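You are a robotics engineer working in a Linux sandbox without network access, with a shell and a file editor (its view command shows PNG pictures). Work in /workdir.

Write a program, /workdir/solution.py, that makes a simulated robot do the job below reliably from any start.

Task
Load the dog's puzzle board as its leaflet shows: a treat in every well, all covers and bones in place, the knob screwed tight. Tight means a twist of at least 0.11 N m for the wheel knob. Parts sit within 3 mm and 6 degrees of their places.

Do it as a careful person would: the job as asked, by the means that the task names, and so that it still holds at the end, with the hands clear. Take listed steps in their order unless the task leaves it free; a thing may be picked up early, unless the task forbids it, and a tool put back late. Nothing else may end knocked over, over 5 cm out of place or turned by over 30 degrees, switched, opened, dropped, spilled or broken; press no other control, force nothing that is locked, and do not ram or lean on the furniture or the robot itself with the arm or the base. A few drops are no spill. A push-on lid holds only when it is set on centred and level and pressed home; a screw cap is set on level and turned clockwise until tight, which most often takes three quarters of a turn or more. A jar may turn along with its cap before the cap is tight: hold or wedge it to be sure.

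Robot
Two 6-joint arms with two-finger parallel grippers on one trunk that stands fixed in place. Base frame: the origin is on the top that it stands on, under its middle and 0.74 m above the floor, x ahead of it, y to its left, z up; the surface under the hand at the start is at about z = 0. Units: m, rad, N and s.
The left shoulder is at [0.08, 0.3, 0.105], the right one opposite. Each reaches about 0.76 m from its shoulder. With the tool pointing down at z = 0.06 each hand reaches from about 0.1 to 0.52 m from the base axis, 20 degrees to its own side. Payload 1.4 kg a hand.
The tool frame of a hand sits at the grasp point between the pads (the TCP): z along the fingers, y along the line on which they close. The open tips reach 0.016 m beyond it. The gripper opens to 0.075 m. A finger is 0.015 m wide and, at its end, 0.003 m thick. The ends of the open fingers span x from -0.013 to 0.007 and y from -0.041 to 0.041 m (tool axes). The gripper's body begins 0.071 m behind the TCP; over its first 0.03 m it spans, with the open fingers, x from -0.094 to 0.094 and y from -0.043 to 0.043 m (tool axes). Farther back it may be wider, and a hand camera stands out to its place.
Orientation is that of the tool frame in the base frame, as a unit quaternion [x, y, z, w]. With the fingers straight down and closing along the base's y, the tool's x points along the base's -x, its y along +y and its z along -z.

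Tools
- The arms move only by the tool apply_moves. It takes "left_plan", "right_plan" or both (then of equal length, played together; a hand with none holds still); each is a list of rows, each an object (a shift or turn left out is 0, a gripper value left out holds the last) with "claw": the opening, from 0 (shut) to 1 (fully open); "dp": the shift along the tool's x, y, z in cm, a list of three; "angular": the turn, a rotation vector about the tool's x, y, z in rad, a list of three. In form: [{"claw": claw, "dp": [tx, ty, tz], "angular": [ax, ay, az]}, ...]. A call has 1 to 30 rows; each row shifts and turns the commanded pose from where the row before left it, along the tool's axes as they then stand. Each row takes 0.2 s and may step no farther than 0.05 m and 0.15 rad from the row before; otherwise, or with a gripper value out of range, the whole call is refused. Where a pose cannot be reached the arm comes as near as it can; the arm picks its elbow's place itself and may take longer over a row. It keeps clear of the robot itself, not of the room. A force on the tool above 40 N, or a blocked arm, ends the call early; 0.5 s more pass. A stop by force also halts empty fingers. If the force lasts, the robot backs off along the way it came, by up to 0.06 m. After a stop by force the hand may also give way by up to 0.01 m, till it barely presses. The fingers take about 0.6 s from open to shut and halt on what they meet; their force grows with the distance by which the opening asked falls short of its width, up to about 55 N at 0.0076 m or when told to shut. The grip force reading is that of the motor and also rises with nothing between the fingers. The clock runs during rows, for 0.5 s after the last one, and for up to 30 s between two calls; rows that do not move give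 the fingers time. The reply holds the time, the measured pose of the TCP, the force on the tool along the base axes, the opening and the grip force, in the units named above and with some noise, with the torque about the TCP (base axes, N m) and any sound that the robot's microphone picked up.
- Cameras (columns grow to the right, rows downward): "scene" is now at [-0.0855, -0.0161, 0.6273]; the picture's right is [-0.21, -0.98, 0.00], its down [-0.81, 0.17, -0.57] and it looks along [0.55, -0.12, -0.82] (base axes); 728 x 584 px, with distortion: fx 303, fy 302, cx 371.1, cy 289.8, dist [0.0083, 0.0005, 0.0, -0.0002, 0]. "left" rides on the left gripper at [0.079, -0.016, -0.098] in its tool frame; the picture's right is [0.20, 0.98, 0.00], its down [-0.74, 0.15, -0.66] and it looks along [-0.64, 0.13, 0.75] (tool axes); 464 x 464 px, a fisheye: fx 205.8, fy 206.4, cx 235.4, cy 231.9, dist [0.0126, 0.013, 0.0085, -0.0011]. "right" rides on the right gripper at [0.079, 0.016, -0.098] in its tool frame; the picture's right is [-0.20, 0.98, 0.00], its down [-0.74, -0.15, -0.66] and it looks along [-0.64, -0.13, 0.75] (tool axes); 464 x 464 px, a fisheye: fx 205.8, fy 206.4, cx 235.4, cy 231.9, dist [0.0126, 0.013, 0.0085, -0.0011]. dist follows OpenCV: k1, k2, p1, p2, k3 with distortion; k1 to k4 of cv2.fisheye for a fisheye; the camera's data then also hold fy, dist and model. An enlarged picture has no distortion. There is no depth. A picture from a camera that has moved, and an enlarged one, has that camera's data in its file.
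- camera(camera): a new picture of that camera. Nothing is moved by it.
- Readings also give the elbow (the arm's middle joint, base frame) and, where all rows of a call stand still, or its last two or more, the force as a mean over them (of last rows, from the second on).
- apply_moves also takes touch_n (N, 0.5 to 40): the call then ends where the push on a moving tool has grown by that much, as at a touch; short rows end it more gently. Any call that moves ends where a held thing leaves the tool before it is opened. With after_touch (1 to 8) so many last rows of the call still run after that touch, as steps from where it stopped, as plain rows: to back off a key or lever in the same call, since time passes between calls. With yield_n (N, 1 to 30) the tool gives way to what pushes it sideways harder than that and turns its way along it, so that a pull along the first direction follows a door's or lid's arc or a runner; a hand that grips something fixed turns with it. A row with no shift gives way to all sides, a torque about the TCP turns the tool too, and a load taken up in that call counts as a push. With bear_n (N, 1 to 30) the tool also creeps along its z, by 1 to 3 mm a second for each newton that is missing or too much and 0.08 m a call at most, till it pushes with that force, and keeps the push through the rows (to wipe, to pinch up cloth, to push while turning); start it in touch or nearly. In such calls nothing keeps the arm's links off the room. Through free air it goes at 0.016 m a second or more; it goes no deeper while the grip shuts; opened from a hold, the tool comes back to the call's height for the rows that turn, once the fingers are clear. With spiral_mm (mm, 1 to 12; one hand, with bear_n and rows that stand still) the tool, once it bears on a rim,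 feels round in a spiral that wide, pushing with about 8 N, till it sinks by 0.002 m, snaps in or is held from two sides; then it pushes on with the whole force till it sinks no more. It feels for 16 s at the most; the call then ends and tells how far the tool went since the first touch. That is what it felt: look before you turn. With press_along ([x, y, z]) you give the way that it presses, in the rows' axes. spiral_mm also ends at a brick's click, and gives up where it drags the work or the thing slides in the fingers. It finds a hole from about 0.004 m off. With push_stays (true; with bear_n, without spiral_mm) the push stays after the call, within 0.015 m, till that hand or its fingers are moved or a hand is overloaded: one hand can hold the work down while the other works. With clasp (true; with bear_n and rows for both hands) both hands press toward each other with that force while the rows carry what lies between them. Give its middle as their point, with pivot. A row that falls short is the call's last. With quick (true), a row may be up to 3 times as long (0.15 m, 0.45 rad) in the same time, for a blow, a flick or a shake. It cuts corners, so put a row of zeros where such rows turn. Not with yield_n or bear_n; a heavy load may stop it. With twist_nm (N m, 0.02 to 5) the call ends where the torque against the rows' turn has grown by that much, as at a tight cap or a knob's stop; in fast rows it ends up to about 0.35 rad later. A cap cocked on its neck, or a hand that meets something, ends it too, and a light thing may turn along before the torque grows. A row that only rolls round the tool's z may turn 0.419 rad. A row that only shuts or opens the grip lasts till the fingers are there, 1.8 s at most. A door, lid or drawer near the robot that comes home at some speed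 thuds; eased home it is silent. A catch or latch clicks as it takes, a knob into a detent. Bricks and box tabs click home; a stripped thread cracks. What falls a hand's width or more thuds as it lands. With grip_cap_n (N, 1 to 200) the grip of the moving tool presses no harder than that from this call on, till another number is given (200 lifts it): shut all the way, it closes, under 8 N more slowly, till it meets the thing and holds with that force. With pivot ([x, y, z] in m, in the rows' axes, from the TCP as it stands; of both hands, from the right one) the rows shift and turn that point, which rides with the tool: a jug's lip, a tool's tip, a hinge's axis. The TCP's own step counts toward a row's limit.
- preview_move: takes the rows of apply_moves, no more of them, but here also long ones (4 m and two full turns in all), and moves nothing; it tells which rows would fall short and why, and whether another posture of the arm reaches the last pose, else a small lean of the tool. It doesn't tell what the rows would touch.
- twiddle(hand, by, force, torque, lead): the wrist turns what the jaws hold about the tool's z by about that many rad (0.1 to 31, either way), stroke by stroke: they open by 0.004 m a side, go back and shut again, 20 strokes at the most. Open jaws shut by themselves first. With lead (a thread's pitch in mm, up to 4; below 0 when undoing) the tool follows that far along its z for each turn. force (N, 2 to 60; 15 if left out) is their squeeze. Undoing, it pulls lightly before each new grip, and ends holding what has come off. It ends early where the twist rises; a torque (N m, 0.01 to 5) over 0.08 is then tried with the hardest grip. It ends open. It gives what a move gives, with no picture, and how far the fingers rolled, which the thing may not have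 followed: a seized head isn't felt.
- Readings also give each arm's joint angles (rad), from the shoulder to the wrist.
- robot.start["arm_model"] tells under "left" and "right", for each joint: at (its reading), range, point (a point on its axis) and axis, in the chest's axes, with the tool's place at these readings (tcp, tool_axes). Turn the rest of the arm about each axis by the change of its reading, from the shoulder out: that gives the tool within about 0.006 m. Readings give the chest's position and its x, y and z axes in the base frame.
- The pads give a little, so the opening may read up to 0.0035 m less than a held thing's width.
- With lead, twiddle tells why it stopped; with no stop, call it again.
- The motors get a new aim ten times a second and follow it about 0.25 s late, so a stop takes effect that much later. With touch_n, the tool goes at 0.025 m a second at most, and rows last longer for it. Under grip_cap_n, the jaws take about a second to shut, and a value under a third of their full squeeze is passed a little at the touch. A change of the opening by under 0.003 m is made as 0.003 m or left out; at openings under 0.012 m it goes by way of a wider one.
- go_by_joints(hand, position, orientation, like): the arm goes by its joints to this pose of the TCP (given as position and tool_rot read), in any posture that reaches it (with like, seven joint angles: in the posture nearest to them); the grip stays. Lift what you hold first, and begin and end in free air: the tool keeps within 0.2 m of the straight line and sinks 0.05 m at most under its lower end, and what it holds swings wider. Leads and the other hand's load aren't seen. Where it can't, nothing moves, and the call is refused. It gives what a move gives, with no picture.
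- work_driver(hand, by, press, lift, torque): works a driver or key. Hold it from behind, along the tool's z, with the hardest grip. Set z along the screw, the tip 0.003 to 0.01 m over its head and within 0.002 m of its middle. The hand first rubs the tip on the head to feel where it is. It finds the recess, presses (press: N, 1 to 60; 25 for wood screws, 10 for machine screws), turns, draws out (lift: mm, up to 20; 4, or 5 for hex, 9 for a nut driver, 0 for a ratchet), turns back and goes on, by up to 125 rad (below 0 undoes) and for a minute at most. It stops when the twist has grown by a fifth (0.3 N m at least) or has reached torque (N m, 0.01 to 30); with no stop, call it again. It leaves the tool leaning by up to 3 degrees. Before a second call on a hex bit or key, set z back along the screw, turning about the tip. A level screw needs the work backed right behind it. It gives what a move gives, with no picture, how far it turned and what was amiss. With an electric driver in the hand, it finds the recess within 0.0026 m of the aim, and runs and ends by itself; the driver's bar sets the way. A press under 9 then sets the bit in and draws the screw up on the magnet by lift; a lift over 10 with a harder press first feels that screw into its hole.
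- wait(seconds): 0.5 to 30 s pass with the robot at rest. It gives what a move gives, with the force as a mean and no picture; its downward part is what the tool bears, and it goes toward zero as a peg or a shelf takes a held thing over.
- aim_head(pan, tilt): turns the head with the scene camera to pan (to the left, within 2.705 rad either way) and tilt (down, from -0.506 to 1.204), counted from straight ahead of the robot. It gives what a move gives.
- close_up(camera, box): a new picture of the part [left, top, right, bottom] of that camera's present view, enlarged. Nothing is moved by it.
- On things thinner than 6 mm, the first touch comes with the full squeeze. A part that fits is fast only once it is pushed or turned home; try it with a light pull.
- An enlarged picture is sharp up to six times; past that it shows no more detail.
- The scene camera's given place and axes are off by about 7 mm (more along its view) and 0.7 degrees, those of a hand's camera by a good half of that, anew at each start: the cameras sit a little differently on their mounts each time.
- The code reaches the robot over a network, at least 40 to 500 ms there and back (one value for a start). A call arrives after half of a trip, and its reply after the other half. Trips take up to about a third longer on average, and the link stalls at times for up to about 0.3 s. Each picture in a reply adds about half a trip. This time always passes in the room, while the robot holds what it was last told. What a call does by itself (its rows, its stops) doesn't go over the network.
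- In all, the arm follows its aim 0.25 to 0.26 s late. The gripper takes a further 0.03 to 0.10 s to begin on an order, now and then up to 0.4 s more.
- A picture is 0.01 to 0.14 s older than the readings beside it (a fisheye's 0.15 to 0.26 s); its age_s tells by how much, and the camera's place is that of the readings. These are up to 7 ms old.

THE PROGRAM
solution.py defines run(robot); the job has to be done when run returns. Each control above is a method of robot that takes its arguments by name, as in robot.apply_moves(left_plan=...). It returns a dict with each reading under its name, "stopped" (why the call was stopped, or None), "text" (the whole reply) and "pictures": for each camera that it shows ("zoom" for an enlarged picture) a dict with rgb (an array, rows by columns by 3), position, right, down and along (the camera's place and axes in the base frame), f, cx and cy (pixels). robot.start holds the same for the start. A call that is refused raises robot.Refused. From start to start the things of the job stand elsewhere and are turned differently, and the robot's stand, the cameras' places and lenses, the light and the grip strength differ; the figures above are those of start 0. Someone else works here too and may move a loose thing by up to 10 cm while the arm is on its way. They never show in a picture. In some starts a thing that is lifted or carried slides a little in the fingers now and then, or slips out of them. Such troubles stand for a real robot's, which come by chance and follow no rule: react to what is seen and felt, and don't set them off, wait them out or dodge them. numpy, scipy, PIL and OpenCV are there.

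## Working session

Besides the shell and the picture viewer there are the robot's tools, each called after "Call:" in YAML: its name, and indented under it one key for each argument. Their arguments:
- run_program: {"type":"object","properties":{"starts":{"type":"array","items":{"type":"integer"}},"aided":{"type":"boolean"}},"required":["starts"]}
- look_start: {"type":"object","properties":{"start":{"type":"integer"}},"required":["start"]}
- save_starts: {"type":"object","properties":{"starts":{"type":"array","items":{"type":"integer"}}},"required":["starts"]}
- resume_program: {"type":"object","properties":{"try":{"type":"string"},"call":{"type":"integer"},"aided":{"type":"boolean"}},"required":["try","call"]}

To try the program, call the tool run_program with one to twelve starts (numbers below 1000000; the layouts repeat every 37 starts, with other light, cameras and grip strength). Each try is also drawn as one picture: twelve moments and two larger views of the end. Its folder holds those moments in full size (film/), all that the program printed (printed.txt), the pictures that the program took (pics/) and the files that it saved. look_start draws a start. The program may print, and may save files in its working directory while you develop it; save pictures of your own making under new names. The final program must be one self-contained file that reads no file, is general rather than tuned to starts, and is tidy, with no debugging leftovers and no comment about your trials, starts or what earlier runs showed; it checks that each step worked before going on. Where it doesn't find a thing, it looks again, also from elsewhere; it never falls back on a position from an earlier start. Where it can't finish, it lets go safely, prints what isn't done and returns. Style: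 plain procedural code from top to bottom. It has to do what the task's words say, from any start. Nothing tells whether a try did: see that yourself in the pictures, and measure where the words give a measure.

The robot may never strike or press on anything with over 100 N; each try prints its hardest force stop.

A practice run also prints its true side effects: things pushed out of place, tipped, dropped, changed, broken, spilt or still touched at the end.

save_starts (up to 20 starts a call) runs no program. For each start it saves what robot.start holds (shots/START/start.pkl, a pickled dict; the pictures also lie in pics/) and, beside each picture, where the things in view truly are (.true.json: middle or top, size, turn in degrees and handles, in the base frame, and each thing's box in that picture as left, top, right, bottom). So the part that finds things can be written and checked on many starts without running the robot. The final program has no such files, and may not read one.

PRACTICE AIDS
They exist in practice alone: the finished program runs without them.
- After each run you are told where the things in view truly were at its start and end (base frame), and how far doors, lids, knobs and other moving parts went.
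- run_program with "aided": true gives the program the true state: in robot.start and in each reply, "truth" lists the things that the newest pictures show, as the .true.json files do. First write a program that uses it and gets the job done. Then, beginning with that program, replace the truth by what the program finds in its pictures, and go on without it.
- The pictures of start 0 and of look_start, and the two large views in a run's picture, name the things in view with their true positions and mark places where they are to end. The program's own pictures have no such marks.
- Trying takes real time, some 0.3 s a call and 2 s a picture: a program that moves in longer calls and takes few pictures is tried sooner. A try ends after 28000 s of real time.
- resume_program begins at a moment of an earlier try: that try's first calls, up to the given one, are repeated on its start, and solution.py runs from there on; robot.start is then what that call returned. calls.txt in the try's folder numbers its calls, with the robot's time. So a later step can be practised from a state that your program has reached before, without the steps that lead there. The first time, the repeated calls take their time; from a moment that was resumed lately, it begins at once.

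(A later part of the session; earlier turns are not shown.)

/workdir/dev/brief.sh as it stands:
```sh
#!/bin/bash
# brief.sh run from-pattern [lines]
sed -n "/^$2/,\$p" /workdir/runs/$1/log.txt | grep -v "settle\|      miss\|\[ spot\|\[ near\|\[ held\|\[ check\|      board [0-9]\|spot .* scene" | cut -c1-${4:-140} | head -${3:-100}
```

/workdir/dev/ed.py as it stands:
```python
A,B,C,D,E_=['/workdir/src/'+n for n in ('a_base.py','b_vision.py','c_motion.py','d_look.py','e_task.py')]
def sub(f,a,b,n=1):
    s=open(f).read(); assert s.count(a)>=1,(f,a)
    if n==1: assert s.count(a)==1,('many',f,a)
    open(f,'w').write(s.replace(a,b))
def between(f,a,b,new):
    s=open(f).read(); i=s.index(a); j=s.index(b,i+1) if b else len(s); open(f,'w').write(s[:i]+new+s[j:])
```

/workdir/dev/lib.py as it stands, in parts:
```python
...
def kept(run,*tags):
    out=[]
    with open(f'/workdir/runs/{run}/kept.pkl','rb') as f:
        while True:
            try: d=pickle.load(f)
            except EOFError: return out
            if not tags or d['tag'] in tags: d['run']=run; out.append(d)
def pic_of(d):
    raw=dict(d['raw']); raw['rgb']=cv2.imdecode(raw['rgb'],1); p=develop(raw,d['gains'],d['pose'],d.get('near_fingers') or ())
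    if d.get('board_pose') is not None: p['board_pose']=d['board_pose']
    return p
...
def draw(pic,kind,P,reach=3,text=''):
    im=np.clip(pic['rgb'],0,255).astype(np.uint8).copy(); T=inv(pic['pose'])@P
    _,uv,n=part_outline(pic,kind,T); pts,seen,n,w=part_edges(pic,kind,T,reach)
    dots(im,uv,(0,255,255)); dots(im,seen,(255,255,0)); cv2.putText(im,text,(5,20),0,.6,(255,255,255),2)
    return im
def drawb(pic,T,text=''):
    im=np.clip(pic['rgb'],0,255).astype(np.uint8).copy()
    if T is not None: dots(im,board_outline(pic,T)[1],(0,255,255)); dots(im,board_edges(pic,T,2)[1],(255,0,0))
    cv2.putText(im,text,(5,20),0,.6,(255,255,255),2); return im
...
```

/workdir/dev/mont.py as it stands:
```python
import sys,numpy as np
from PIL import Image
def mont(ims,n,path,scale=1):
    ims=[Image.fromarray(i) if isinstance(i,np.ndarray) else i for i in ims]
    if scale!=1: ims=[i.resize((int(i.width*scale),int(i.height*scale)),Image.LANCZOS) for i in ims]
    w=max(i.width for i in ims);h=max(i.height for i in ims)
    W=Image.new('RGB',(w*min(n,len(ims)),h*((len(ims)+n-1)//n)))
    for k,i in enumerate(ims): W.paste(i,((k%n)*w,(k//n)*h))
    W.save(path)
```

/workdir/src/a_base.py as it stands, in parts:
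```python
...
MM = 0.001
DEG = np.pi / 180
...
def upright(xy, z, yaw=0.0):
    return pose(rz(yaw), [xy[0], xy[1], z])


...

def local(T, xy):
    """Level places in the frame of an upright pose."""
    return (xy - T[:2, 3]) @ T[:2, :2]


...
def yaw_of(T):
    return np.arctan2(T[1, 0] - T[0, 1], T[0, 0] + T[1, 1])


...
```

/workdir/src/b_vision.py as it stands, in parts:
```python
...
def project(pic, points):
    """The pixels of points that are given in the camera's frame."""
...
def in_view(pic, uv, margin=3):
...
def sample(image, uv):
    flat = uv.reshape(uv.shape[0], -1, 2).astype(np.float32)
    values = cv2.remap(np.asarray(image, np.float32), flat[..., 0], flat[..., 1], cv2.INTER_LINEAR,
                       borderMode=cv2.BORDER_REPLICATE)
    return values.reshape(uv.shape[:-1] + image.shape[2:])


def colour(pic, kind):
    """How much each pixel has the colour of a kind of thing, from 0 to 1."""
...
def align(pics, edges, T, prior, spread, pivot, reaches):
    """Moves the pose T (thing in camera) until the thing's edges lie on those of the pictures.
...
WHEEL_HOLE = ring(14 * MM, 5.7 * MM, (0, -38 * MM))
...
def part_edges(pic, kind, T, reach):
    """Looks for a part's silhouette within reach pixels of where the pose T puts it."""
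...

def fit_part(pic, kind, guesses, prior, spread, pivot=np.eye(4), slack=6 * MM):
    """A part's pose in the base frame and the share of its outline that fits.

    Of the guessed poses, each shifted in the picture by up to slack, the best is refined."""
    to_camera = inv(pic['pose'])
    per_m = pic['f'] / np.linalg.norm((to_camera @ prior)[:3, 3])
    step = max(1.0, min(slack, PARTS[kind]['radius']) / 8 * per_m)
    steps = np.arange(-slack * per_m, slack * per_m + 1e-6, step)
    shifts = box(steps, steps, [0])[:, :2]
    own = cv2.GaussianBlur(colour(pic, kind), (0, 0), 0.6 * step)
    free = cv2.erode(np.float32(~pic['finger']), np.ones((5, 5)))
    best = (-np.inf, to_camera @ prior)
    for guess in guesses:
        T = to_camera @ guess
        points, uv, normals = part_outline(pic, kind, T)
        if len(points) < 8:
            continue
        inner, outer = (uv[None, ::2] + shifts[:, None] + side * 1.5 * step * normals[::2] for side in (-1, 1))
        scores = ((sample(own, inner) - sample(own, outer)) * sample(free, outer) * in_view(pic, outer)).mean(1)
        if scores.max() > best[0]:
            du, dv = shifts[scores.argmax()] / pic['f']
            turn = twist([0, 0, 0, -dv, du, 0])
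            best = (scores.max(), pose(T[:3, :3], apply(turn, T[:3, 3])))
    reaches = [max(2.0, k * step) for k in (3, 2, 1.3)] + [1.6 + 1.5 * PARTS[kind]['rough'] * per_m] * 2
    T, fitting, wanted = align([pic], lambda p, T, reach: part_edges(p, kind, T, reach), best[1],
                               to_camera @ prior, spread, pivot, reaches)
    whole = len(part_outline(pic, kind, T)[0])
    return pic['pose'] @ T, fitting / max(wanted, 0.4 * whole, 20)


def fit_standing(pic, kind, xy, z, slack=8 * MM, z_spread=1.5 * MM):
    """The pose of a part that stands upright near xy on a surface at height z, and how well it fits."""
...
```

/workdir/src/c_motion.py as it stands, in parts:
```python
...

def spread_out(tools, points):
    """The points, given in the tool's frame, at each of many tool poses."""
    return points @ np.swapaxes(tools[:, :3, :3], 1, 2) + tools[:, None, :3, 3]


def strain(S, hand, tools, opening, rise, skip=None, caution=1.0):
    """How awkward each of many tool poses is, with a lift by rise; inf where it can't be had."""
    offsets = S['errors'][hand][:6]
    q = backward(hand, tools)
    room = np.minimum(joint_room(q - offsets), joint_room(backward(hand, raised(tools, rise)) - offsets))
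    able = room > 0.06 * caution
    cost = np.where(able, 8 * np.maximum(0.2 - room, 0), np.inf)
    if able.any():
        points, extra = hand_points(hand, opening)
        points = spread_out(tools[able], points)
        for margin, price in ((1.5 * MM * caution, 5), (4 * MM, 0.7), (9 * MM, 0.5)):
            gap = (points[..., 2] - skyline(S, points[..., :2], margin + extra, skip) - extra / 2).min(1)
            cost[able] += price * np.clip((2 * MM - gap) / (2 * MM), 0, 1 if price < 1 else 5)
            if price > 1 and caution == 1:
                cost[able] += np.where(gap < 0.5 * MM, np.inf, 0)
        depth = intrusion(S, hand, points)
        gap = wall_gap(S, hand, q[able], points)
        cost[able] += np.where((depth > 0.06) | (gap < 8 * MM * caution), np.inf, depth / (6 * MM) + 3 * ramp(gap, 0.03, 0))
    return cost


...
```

Call:
run_program:
  starts: [0,1,2,11]
  aided: true

```text
start 0: the program ran to its end; ended at 545 s after 380 calls; force stops 0; side effects: dp knob is still touched; picture: runs/012_start0/film.png
truly, at the start (base frame, m): puzzle board middle [0.36, -0.04, 0.033], turned -90.0 degrees; dog treat middle [0.381, 0.206, 0.01], turned -89.0 degrees; dog treat middle [0.428, 0.235, 0.01], turned -66.0 degrees; dog treat middle [0.427, 0.29, 0.01], turned -43.0 degrees; dog treat middle [0.379, 0.316, 0.01], turned -20.0 degrees; dog treat middle [0.332, 0.288, 0.01], turned 3.0 degrees; dog treat middle [0.333, 0.233, 0.01], turned 26.0 degrees; dog treat middle [0.38, 0.261, 0.01], turned 49.0 degrees; puzzle wheel middle [0.487, -0.388, 0.011], turned -97.0 degrees; hiding cup middle [0.445, -0.269, 0.021], turned 136.0 degrees; hiding cup middle [0.508, 0.014, 0.021], turned -22.0 degrees; puzzle slider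 middle [0.34, -0.298, 0.014], turned 112.0 degrees; locking bone middle [0.224, -0.284, 0.011], turned -40.0 degrees; puzzle slider middle [0.516, -0.09, 0.014], turned -35.0 degrees; locking bone middle [0.332, -0.423, 0.011], turned 83.0 degrees; wheel knob middle [0.127, -0.138, 0.011], turned -36.0 degrees
truly, at the end (base frame, m): puzzle board middle [0.36, -0.04, 0.033], turned -90.0 degrees; dog treat middle [0.316, -0.049, 0.018], turned -64.0 degrees; dog treat middle [0.386, -0.107, 0.018], turned -131.0 degrees; dog treat middle [0.386, -0.164, 0.018], turned -107.0 degrees; dog treat middle [0.403, -0.047, 0.018], turned -155.0 degrees; puzzle wheel middle [0.361, 0.052, 0.044], turned -90.0 degrees; hiding cup middle [0.445, -0.269, 0.021], turned 136.0 degrees; hiding cup middle [0.508, 0.014, 0.021], turned -22.0 degrees; puzzle slider middle [0.34, -0.298, 0.014], turned 112.0 degrees; locking bone middle [0.224, -0.284, 0.011], turned -40.0 degrees; puzzle slider middle [0.516, -0.09, 0.014], turned -35.0 degrees; locking bone middle [0.332, -0.423, 0.011], turned 83.0 degrees; wheel knob middle [0.279, 0.301, 0.465], turned -78.0 degrees
Not done: knob, cup 1, cup 2, slider 1, slider 2, bone 1, bone 2 (stage).

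start 1: the program ran to its end; ended at 454 s after 364 calls; force stops 0; side effects: dp knob is still touched; picture: runs/012_start1/film.png
truly, at the start (base frame, m): puzzle board middle [0.322, -0.038, 0.033], turned -90.0 degrees; dog treat middle [0.307, 0.195, 0.01], turned -92.0 degrees; dog treat middle [0.355, 0.221, 0.01], turned -69.0 degrees; dog treat middle [0.357, 0.276, 0.01], turned -46.0 degrees; dog treat middle [0.31, 0.305, 0.01], turned -23.0 degrees; dog treat middle [0.262, 0.279, 0.01], turned 0.0 degrees; dog treat middle [0.26, 0.224, 0.01], turned 23.0 degrees; dog treat middle [0.308, 0.25, 0.01], turned 46.0 degrees; puzzle wheel middle [0.475, -0.416, 0.011], turned 99.0 degrees; hiding cup middle [0.458, 0.187, 0.021], turned 163.0 degrees; hiding cup middle [0.187, 0.082, 0.021], turned -124.0 degrees; puzzle slider middle [0.153, -0.044, 0.014], turned -144.0 degrees; locking bone middle [0.14, -0.181, 0.011], turned 108.0 degrees; puzzle slider middle [0.469, -0.014, 0.014], turned 45.0 degrees; locking bone middle [0.233, -0.28, 0.011], turned 129.0 degrees; wheel knob middle [0.478, -0.228, 0.011], turned -73.0 degrees
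truly, at the end (base frame, m): puzzle board middle [0.322, -0.038, 0.033], turned -90.0 degrees; dog treat middle [0.278, -0.047, 0.018], turned -69.0 degrees; dog treat middle [0.348, -0.163, 0.018], turned -126.0 degrees; dog treat middle [0.302, 0.086, 0.025], turned -22.0 degrees; dog treat middle [0.359, 0.054, 0.025], turned 0.0 degrees; dog treat middle [0.362, -0.045, 0.018], turned 73.0 degrees; dog treat middle [0.348, -0.105, 0.018], turned -35.0 degrees; puzzle wheel middle [0.321, 0.054, 0.044], turned -90.0 degrees; hiding cup middle [0.458, 0.187, 0.021], turned 163.0 degrees; hiding cup middle [0.187, 0.082, 0.021], turned -124.0 degrees; puzzle slider middle [0.153, -0.044, 0.014], turned -144.0 degrees; locking bone middle [0.14, -0.181, 0.011], turned 108.0 degrees; puzzle slider middle [0.469, -0.014, 0.014], turned 45.0 degrees; locking bone middle [0.233, -0.28, 0.011], turned 129.0 degrees; wheel knob middle [0.277, -0.302, 0.467], turned -124.0 degrees
Not done: knob, cup 1, cup 2, slider 1, slider 2, bone 1, bone 2 (stage).

start 2: the program ran to its end; ended at 507 s after 354 calls; force stops 0; side effects: dp knob is still touched; picture: runs/012_start2/film.png
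truly, at the start (base frame, m): puzzle board middle [0.282, 0.036, 0.033], turned 72.0 degrees; dog treat middle [0.427, 0.29, 0.01], turned -94.0 degrees; dog treat middle [0.476, 0.314, 0.01], turned -71.0 degrees; dog treat middle [0.48, 0.369, 0.01], turned -48.0 degrees; dog treat middle [0.435, 0.4, 0.01], turned -25.0 degrees; dog treat middle [0.385, 0.376, 0.01], turned -2.0 degrees; dog treat middle [0.381, 0.321, 0.01], turned 21.0 degrees; dog treat middle [0.431, 0.345, 0.01], turned 44.0 degrees; puzzle wheel middle [0.495, -0.215, 0.011], turned -90.0 degrees; hiding cup middle [0.501, 0.054, 0.021], turned 104.0 degrees; hiding cup middle [0.29, -0.199, 0.021], turned 143.0 degrees; puzzle slider middle [0.084, -0.108, 0.014], turned 51.0 degrees; locking bone middle [0.359, -0.289, 0.011], turned -36.0 degrees; puzzle slider middle [0.181, -0.267, 0.014], turned -127.0 degrees; locking bone middle [0.506, -0.345, 0.011], turned -49.0 degrees; wheel knob middle [0.503, -0.075, 0.011], turned 70.0 degrees
truly, at the end (base frame, m): puzzle board middle [0.282, 0.036, 0.033], turned 72.0 degrees; dog treat middle [0.321, 0.029, 0.018], turned -68.0 degrees; dog treat middle [0.294, 0.163, 0.018], turned 17.0 degrees; dog treat middle [0.275, 0.105, 0.018], turned -2.0 degrees; dog treat middle [0.244, 0.057, 0.018], turned 47.0 degrees; puzzle wheel middle [0.253, -0.052, 0.044], turned 78.0 degrees; hiding cup middle [0.501, 0.054, 0.021], turned 104.0 degrees; hiding cup middle [0.29, -0.199, 0.021], turned 143.0 degrees; puzzle slider middle [0.084, -0.108, 0.014], turned 51.0 degrees; locking bone middle [0.359, -0.289, 0.011], turned -36.0 degrees; puzzle slider middle [0.181, -0.267, 0.014], turned -127.0 degrees; locking bone middle [0.506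, -0.345, 0.011], turned -49.0 degrees; wheel knob middle [0.268, -0.298, 0.487], turned -91.0 degrees
Not done: knob, cup 1, cup 2, slider 1, slider 2, bone 1, bone 2 (stage).

start 11: the program ran to its end; ended at 551 s after 402 calls; force stops 0; side effects: none; picture: runs/012_start11/film.png
truly, at the start (base frame, m): puzzle board middle [0.344, -0.072, 0.033], turned -89.0 degrees; dog treat middle [0.479, 0.185, 0.01], turned -88.0 degrees; dog treat middle [0.526, 0.214, 0.01], turned -65.0 degrees; dog treat middle [0.524, 0.269, 0.01], turned -42.0 degrees; dog treat middle [0.476, 0.295, 0.01], turned -19.0 degrees; dog treat middle [0.429, 0.266, 0.01], turned 4.0 degrees; dog treat middle [0.431, 0.211, 0.01], turned 27.0 degrees; dog treat middle [0.478, 0.24, 0.01], turned 50.0 degrees; puzzle wheel middle [0.587, -0.388, 0.011], turned -174.0 degrees; hiding cup middle [0.487, -0.042, 0.021], turned 104.0 degrees; hiding cup middle [0.497, -0.2, 0.021], turned -27.0 degrees; puzzle slider middle [0.202, -0.22, 0.014], turned 75.0 degrees; locking bone middle [0.352, -0.31, 0.011], turned -71.0 degrees; puzzle slider middle [0.259, -0.401, 0.014], turned -86.0 degrees; locking bone middle [0.438, -0.371, 0.011], turned 177.0 degrees; wheel knob middle [0.334, -0.445, 0.011], turned -160.0 degrees
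truly, at the end (base frame, m): puzzle board middle [0.344, -0.072, 0.033], turned -89.0 degrees; dog treat middle [0.322, 0.051, 0.025], turned -87.0 degrees; dog treat middle [0.372, -0.197, 0.018], turned -154.0 degrees; dog treat middle [0.371, -0.138, 0.018], turned -121.0 degrees; dog treat middle [0.301, -0.081, 0.018], turned 3.0 degrees; dog treat middle [0.386, -0.081, 0.018], turned 66.0 degrees; dog treat middle [0.323, -0.015, 0.025], turned 28.0 degrees; dog treat middle [0.38, 0.02, 0.025], turned 51.0 degrees; puzzle wheel middle [0.587, -0.388, 0.011], turned -174.0 degrees; hiding cup middle [0.487, -0.042, 0.021], turned 104.0 degrees; hiding cup middle [0.497, -0.2, 0.021], turned -27.0 degrees; puzzle slider middle [0.202, -0.22, 0.014], turned 75.0 degrees; locking bone middle [0.352, -0.31, 0.011], turned -71.0 degrees; puzzle slider middle [0.259, -0.401, 0.014], turned -86.0 degrees; locking bone middle [0.438, -0.371, 0.011], turned 177.0 degrees; wheel knob middle [0.334, -0.445, 0.011], turned -160.0 degrees
Not done: wheel, knob, cup 1, cup 2, slider 1, slider 2, bone 1, bone 2 (the wheel would not go in).
```

```bash
cd /workdir && dev/brief.sh 012_start11 wheel 40; echo; dev/brief.sh 012_start2 wheel 70
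```

```text
wheel time 421.1 call 284
  plan right 2.7 tilt 23.0 from [ 583.7  -385.51    1.15] via False
    travel right risk 0.0 height 0.18 in 0.0
    spot wheel right [ 583.9  -397.71] 0.0 fit 0.85 vs [-1.7, 2.0, -0.1, -160.7]
   MOVED wheel [ 1.59 -0.5  -1.27]
  board from head 0.99
  survey board vs [-5.0, -0.5, 0.0, 0.5] tray [465. 240.] 90.0
  walls (np.float64(-0.8), np.float64(0.400000000000001))
  survey found {'treat': 7, 'wheel': 1, 'knob': 1, 'cup': 2, 'slider': 2, 'bone': 2}
wheel time 431.6 call 298
  plan right 5.12 tilt 16.0 from [ 585.29 -386.01   -0.12] via [170.   0.   0.]
    travel right risk 0.0 height 0.06 in 0.5
    spot wheel right [ 585.49 -392.01] 0.0 fit 1.0 vs [-1.8, 2.7, -0.4, 0.9]
   MOVED wheel [-0.06  0.73 -0.28]
  board from head 0.99
  survey board vs [-5.0, -0.5, 0.0, 0.5] tray [465. 240.] 90.0
  walls (np.float64(-0.8), np.float64(0.400000000000001))
  survey found {'treat': 7, 'wheel': 1, 'knob': 1, 'cup': 2, 'slider': 2, 'bone': 2}
wheel time 452.7 call 314
  plan right 2.7 tilt 23.0 from [ 585.23 -385.28   -0.39] via False
    travel right risk 0.0 height 0.08 in 0.0
    spot wheel right [ 585.43 -397.48] 0.0 fit 0.85 vs [-1.6, 2.0, -0.4, -162.6]
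   MOVED wheel [ 0.16 -0.75  0.01]
  board from head 0.99
  survey board vs [-5.0, -0.5, 0.0, 0.5] tray [465. 240.] 90.0
  walls (np.float64(-0.8), np.float64(0.400000000000001))
  survey found {'treat': 7, 'wheel': 1, 'knob': 1, 'cup': 2, 'slider': 2, 'bone': 2}
wheel time 466.2 call 328
  plan right 5.4 tilt 16.0 from [ 585.39 -386.03   -0.38] via [170.   0.   0.]
    travel right risk 0.0 height 0.06 in 0.5
    spot wheel right [ 585.59 -392.03] 0.0 fit 1.0 vs [-1.0, 3.0, -0.5, 0.9]
   MOVED wheel [ 0.63  1.06 -0.08]
  board from head 0.99
  survey board vs [-5.0, -0.5, 0.0, 0.5] tray [465. 240.] 90.0
  walls (np.float64(-0.8), np.float64(0.400000000000001))
  survey found {'treat': 7, 'wheel': 1, 'knob': 1, 'cup': 2, 'slider': 2, 'bone': 2}
wheel time 487.6 call 344
  plan right 2.7 tilt 23.0 from [ 586.02 -384.97   -0.47] via False
    travel right risk 0.0 height 0.06 in 0.0
    spot wheel right [ 586.22 -397.17] 0.0 fit 0.84 vs [-1.6, 1.7, -0.2, 173.8]

wheel time 405.2 call 284
  plan right 0.0 tilt 0.0 from [ 498.19 -198.92    0.72] via False
    travel right risk 14.99 height 0.06 in 0.0
    spot wheel right [ 510.79 -198.72] 0.0 fit 1.0 vs [4.8, 17.4, 1.7, 2.3]
    near look 0.85 [ 0.65 -1.83 -0.32] vs [5.4, 15.5, 1.3, -3.6]
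    gripped 27.1 22.8 True
    travel right risk 0.0 height 0.1 in 0.0
      held 0.76 [ 0.12  0.03 -0.27  0.04 -0.17  0.12]
     miss [ 3.52 -2.49 14.41 -0.34 -0.06 -0.92]
      held 0.81 [ 0.01  0.05 -0.11  0.11 -0.02  0.26]
     miss [-1.14  0.41  0.19 -0.43 -0.24 -0.13]
      held 0.82 [ 0.01 -0.01  0.04 -0.04  0.02  0.14]
     miss [ 1.45  0.84 -0.01  0.04  0.25 -0.2 ]
      held 0.84 [-0.01  0.02 -0.02  0.02 -0.03  0.03]
     miss [-0.79  0.35  0.11  0.   -0.36 -0.05]
      held 0.82 [-0.    0.01  0.03  0.03 -0.02 -0.5 ]
     miss [ 1.69 -0.8   0.47 -0.19 -0.14  0.42]
      held 0.8 [-0.02  0.01 -0.01  0.01 -0.01  0.12]
     miss [ 0.18  0.42  1.15 -0.03 -0.3  -0.22]
      pressed [-0.94  0.02  4.29] [0.8, -0.8, -0.3]
      held 0.84 [-0.01 -0.03  0.02 -0.07  0.13  0.19]
     miss [ 0.94  0.17  1.14  0.18  0.36 -0.48]
     check wheel 0.84 [-0.71  0.32  0.12 -0.19 -0.13  1.71] vs [-1.9, 7.5, 0.2, -1.7]
knob time 472.4 call 334
  plan right 0.93 tilt 8.0 from [503.29 -58.97  -2.12] via False
    travel right risk 0.0 height 0.09 in 0.0
    spot knob right [503.29 -58.97] 0.0 fit 0.9 vs [-0.5, 15.9, 0.8, 0.0]
    near look 0.89 [ 0.11  0.14 -0.36] vs [-0.4, 16.0, 0.5, 0.0]
    gripped 29.4 15.8 True
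    travel right risk 0.0 height 0.08 in 0.0
      held search
      held 0.68 [-1.63 -0.18  0.68  0.05 -1.03  0.  ]
     miss [ 1.88  2.19 13.89  0.4   0.38 -0.21]
      held search
      held 0.62 [ 0.01 -0.06 -0.06  0.05 -0.56  0.  ]
     miss [ 0.3   0.12 -0.62  0.46  0.12  0.14]
overpost time 495.8 call 352
UNFINISHED stage
END 506.4 28.4
```

```bash
cd /workdir && cat > dev/show2.py <<'E'
# show2.py run:tags:kind:first:count ...
import sys; sys.path.insert(0,'/workdir/dev')
from lib import *
ims=[]
for a in sys.argv[1:]:
    run,tags,kind,first,count=a.split(':')
    for d in [d for d in kept(run,*tags.split(',')) if d['n']>=int(first) and (kind=='any' or d.get('kind')==kind)][:int(count)]:
        p=pic_of(d)
        if 'kind' in d: ims.append(draw(p,d['kind'],d['T'],3,f"{run[4:]} {d['tag']} {d['n']} {d['fit']:.2f}"))
        else: ims.append(drawb(p,d.get('board'),f"{run[4:]} {d['tag']} {d['n']}"))
ims=[cv2.resize(im,(464,464*im.shape[0]//im.shape[1])) for im in ims]
cols=4 if len(ims)>6 else 3
H=max(im.shape[0] for im in ims); out=np.zeros((H*((len(ims)+cols-1)//cols),464*cols,3),np.uint8)
for k,im in enumerate(ims): out[H*(k//cols):H*(k//cols)+im.shape[0],464*(k%cols):464*(k%cols+1)]=im
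cv2.imwrite('/workdir/pics/show.png',out[...,::-1]); print(len(ims))
E
python dev/show2.py 012_start11:spot:wheel:150:1 012_start11:spot:wheel:163:2 012_start2:spot,near,held:wheel:100:3 012_start2:check:wheel:100:1 012_start2:spot,near,held:knob:100:3 012_start0:held:knob:100:1 012_start1:held:knob:100:1
```

```text
12
```

View /workdir/pics/show.png

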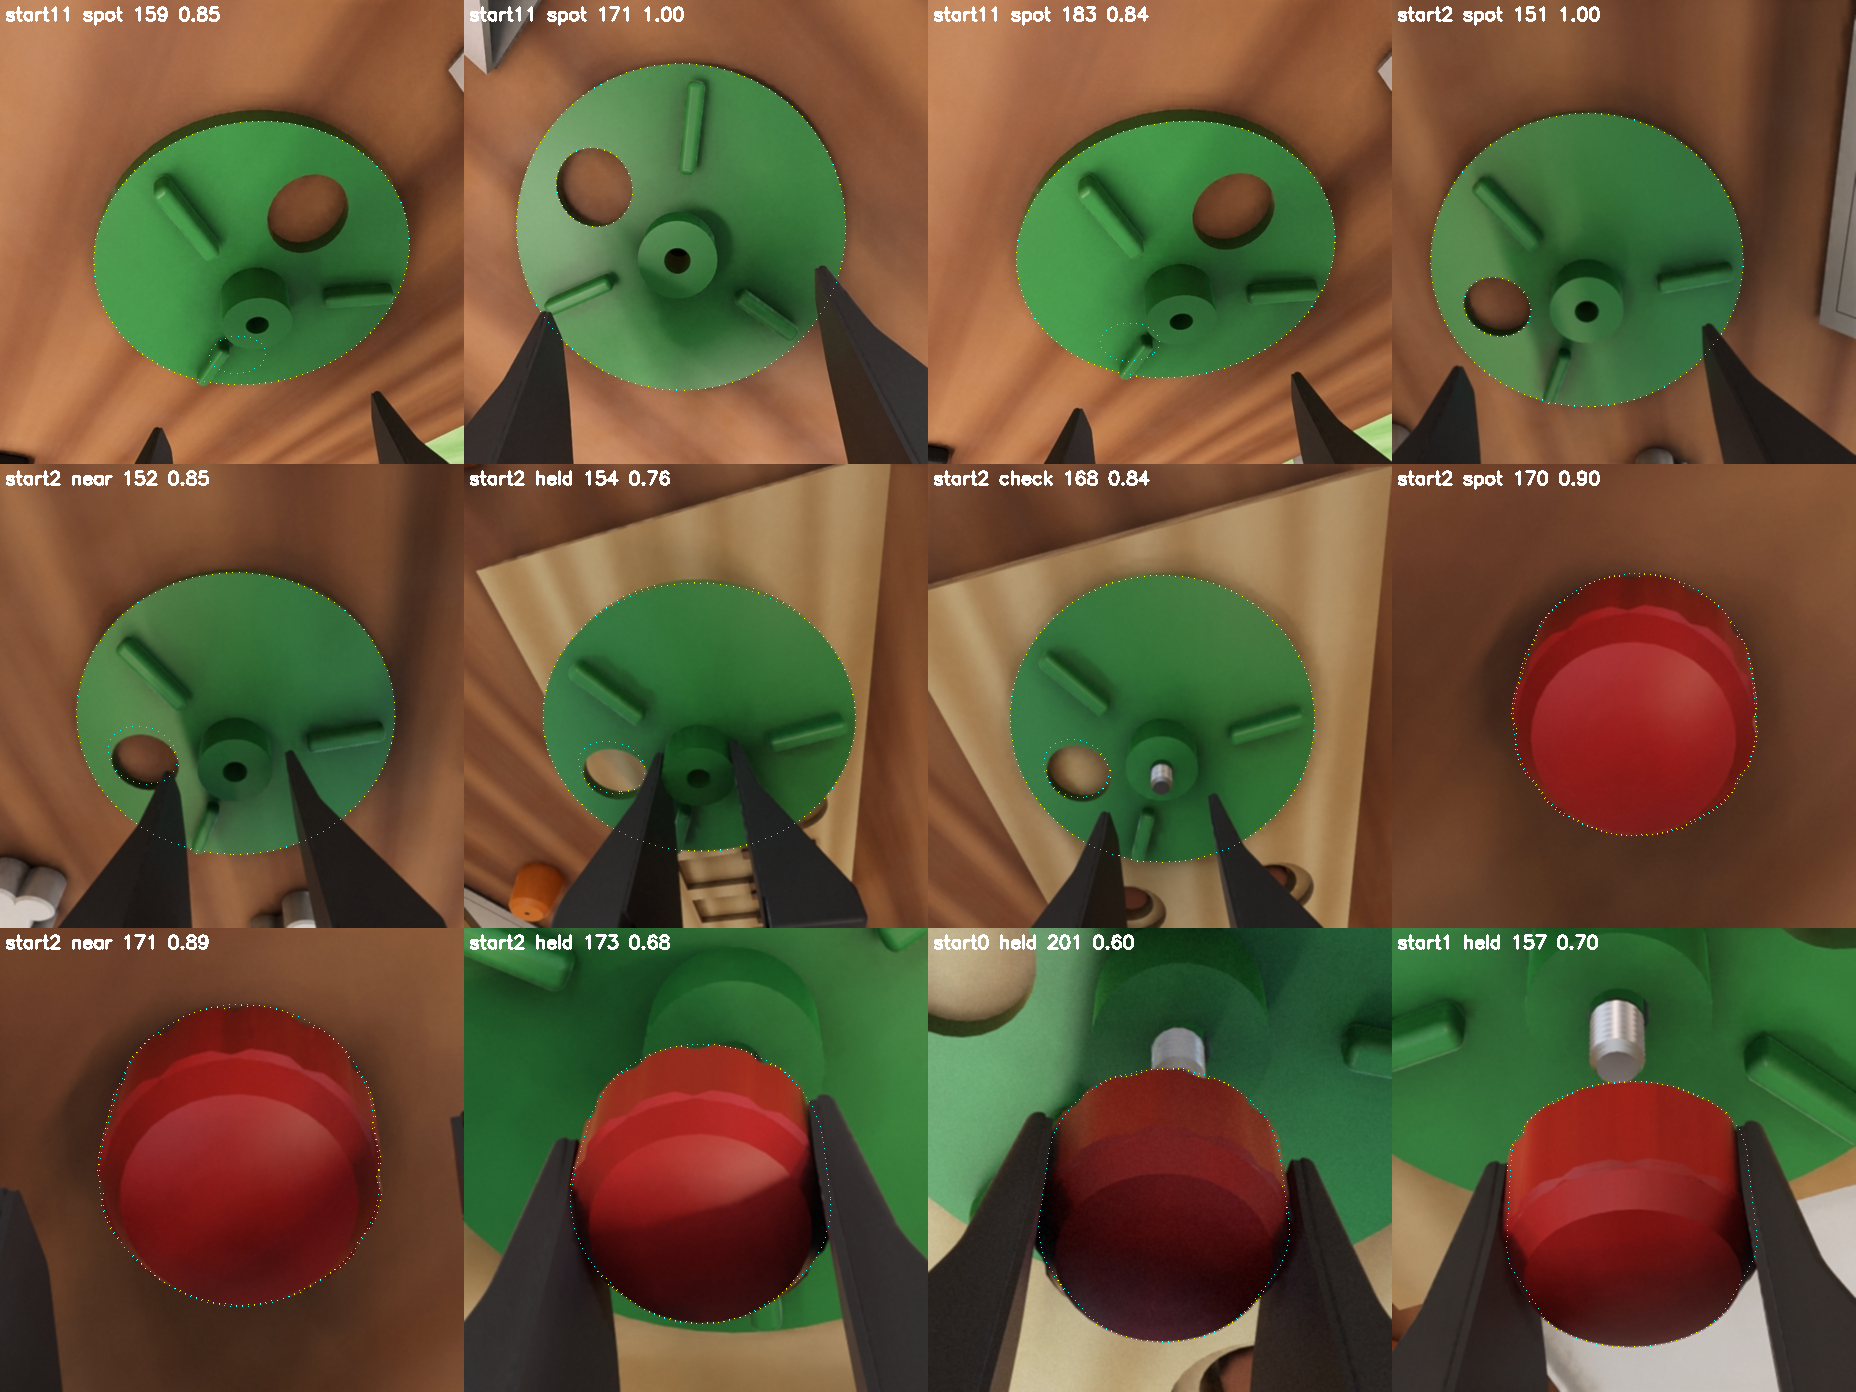

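```bash
cd /workdir && sed -i "s/ 'knob':(.*/ 'knob':([15.5,14,12,21],lambda p:[turned_solid((p[0],0),(p[0],p[1]),(p[2],p[3]))],[2,3,3,.3]),/" dev/shape3.py && python dev/shape3.py knob 012_start0 012_start1 012_start2
python - <<'E'
import sys; sys.path.insert(0,'dev')
from ed import *
sub(B,"def fit_part(",'''def face_hole(pic, T):
    """The wheel's pose T (in the camera), turned so that its hole lies where the picture shows it."""
    middle = WHEEL_HOLE.mean(0)
    turns = np.array([T @ upright((0, 0), 0, yaw) for yaw in np.arange(0, 360, 1.5) * DEG])
    score = 0
    for size, weight in ((0.5, 0.4), (0.85, 0.6), (1.15, -0.6)):
        uv = project(pic, spread_out(turns, middle + size * (WHEEL_HOLE - middle)))
        score = score + weight * (sample((1 - colour(pic, 'wheel')) * ~pic['finger'], uv) * in_view(pic, uv)).mean(1)
    return turns[score.argmax()] if score.max() > 0.4 else T


def fit_part(''')
between(B,"    T, fitting, wanted = align([pic], lambda p","    whole = len(",'''
    def refine(T, reaches):
        return align([pic], lambda p, T, reach: part_edges(p, kind, T, reach), T, to_camera @ prior, spread, pivot, reaches)

    T, fitting, wanted = refine(best[1], reaches)
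    if kind == 'wheel':
        T, fitting, wanted = refine(face_hole(pic, T), reaches[2:])
''')
s=open(C).read(); i=s.index('def spread_out'); j=s.index('def strain')
open(C,'w').write(s[:i]+s[j:])
sub(A,"def local(T",'''def spread_out(poses, points):
    """The same points at each of many poses."""
    return points @ np.swapaxes(poses[:, :3, :3], 1, 2) + poses[:, None, :3, 3]


def local(T''')
E
cat > dev/wtest.py <<'E'
import sys; sys.path.insert(0,'/workdir/dev')
from lib import *
for run in sys.argv[1:]:
    out=[]
    for d in kept(run,'spot','near','held','check'):
        if d['kind']!='wheel' or d['fit']<.5: continue
        p=pic_of(d); T=d['T']
        if d['tag'] in('spot','near'): T2,f=fit_standing(p,'wheel',T[:2,3]+0.003,T[2,3])
        else: T2,f=fit_part(p,'wheel',[d['prior']],d['prior'],np.array([1.5*MM,1.5*MM,.5*MM,.4*DEG,1*DEG,10*DEG]),slack=3*MM)
        out.append(f"{d['tag'][0]}{d['n']} {yaw_of(T)/DEG:.1f}>{yaw_of(T2)/DEG:.1f} {f:.2f}")
    print(run,' | '.join(out[:14]))
E
python dev/wtest.py 012_start0 012_start1 012_start2 012_start11 009_start11
```

```text
3
knob [16.08 13.12 12.94 18.63] mad 0.107 [0.2, -0.9, -0.1]
knob [16.12 12.97 13.08 18.4 ] mad 0.103 [0.3, -0.8, -0.3]
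knob [16.15 12.89 13.   18.47] mad 0.088 [0.4, -0.8, -0.3]
012_start0 s11 -97.3>-97.3 0.99 | s56 -95.6>-95.6 0.99 | s121 -95.6>-95.6 0.99 | s153 70.0>-95.5 0.99 | s166 -95.7>-95.7 1.00 | s179 -95.6>-95.6 0.99 | n180 -95.5>-95.5 0.99 | h182 -88.4>-88.4 0.97 | h184 -88.3>-88.3 0.98 | h186 -88.3>-88.2 0.98 | h188 -88.5>-88.5 0.98 | h190 -88.0>-88.0 0.98 | h192 -88.5>-88.4 0.99 | h194 -88.5>-88.5 0.99
012_start1 s11 98.9>98.9 0.98 | s55 98.6>98.6 0.99 | s135 98.6>98.6 1.00 | n136 98.5>98.5 0.97 | h138 -89.7>-89.9 0.92 | h140 -89.1>-89.7 0.95 | h142 -89.6>-92.0 0.87 | h144 -89.5>-91.7 0.88 | h146 -90.0>-92.4 0.88 | h148 -89.3>-89.3 0.94 | h150 -89.3>-89.3 0.96 | c152 -89.6>-89.6 1.00
012_start2 s11 -90.3>-90.3 0.99 | s55 -87.9>-87.9 0.99 | s75 -87.9>-87.9 0.99 | s151 -87.7>-87.7 1.00 | n152 -93.6>-88.0 0.99 | h154 73.6>79.6 0.89 | h156 74.4>80.4 0.92 | h158 74.2>80.3 0.92 | h160 74.3>80.7 0.94 | h162 74.9>80.7 0.93 | h164 74.2>80.0 0.92 | h166 74.1>80.3 0.97 | c168 76.3>80.3 0.99
012_start11 s11 -173.9>-174.0 0.99 | s55 -173.3>-173.3 0.99 | s135 25.3>-173.5 0.99 | s147 -173.1>-173.1 1.00 | s159 23.4>-173.5 0.99 | s171 -173.1>-173.1 1.00 | s183 -0.2>-173.4 0.99 | s195 -173.1>140.2 0.00 | s208 13.0>-173.5 0.99 | s220 -173.3>-173.3 0.99
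009_start11 s11 -176.3>-174.0 0.99 | s55 -171.6>-173.2 0.99 | s147 60.6>-173.3 0.99 | s160 -173.3>-173.3 1.00 | s173 -172.8>-173.2 1.00 | n174 -171.2>-173.1 0.99 | h176 -95.2>-97.4 0.96 | h178 -95.1>-97.3 0.98 | h180 -95.1>-97.3 0.96 | h182 -95.2>-97.3 0.96 | h184 -94.8>-97.0 0.97 | h186 -95.1>-97.3 0.97 | h188 -95.2>-97.3 0.96 | h190 -95.6>-97.8 0.96
```

```bash
cd /workdir && sed -i "s/    'knob': \[turned_solid.*/    'knob': [turned_solid((15.9, 0), (15.9, 13), (13, 18.5), (6, 20.6))],/" src/b_vision.py && cat > dev/wtest2.py <<'E'
import sys; sys.path.insert(0,'/workdir/dev')
from lib import *
ims=[]
for run,n in (('012_start1',142),('012_start1',148),('012_start11',195),('009_start11',176),('012_start2',154),('012_start0',182)):
    d=[d for d in kept(run,'spot','near','held','check') if d['n']==n][0]
    p=pic_of(d); T=d['T']
    if d['tag'] in('spot','near'): T2,f=fit_standing(p,'wheel',T[:2,3]+0.003,T[2,3])
    else: T2,f=fit_part(p,'wheel',[d['prior']],d['prior'],np.array([1.5*MM,1.5*MM,.5*MM,.4*DEG,1*DEG,10*DEG]),slack=3*MM)
    im=draw(p,'wheel',T2,3,f'{n} {f:.2f}'); im[p['finger']]//=2; im[p['finger'],2]+=100
    ims.append(im)
mont(ims,3,'/workdir/pics/show.png')
E
python dev/wtest2.py
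```

```text
(no output)
```

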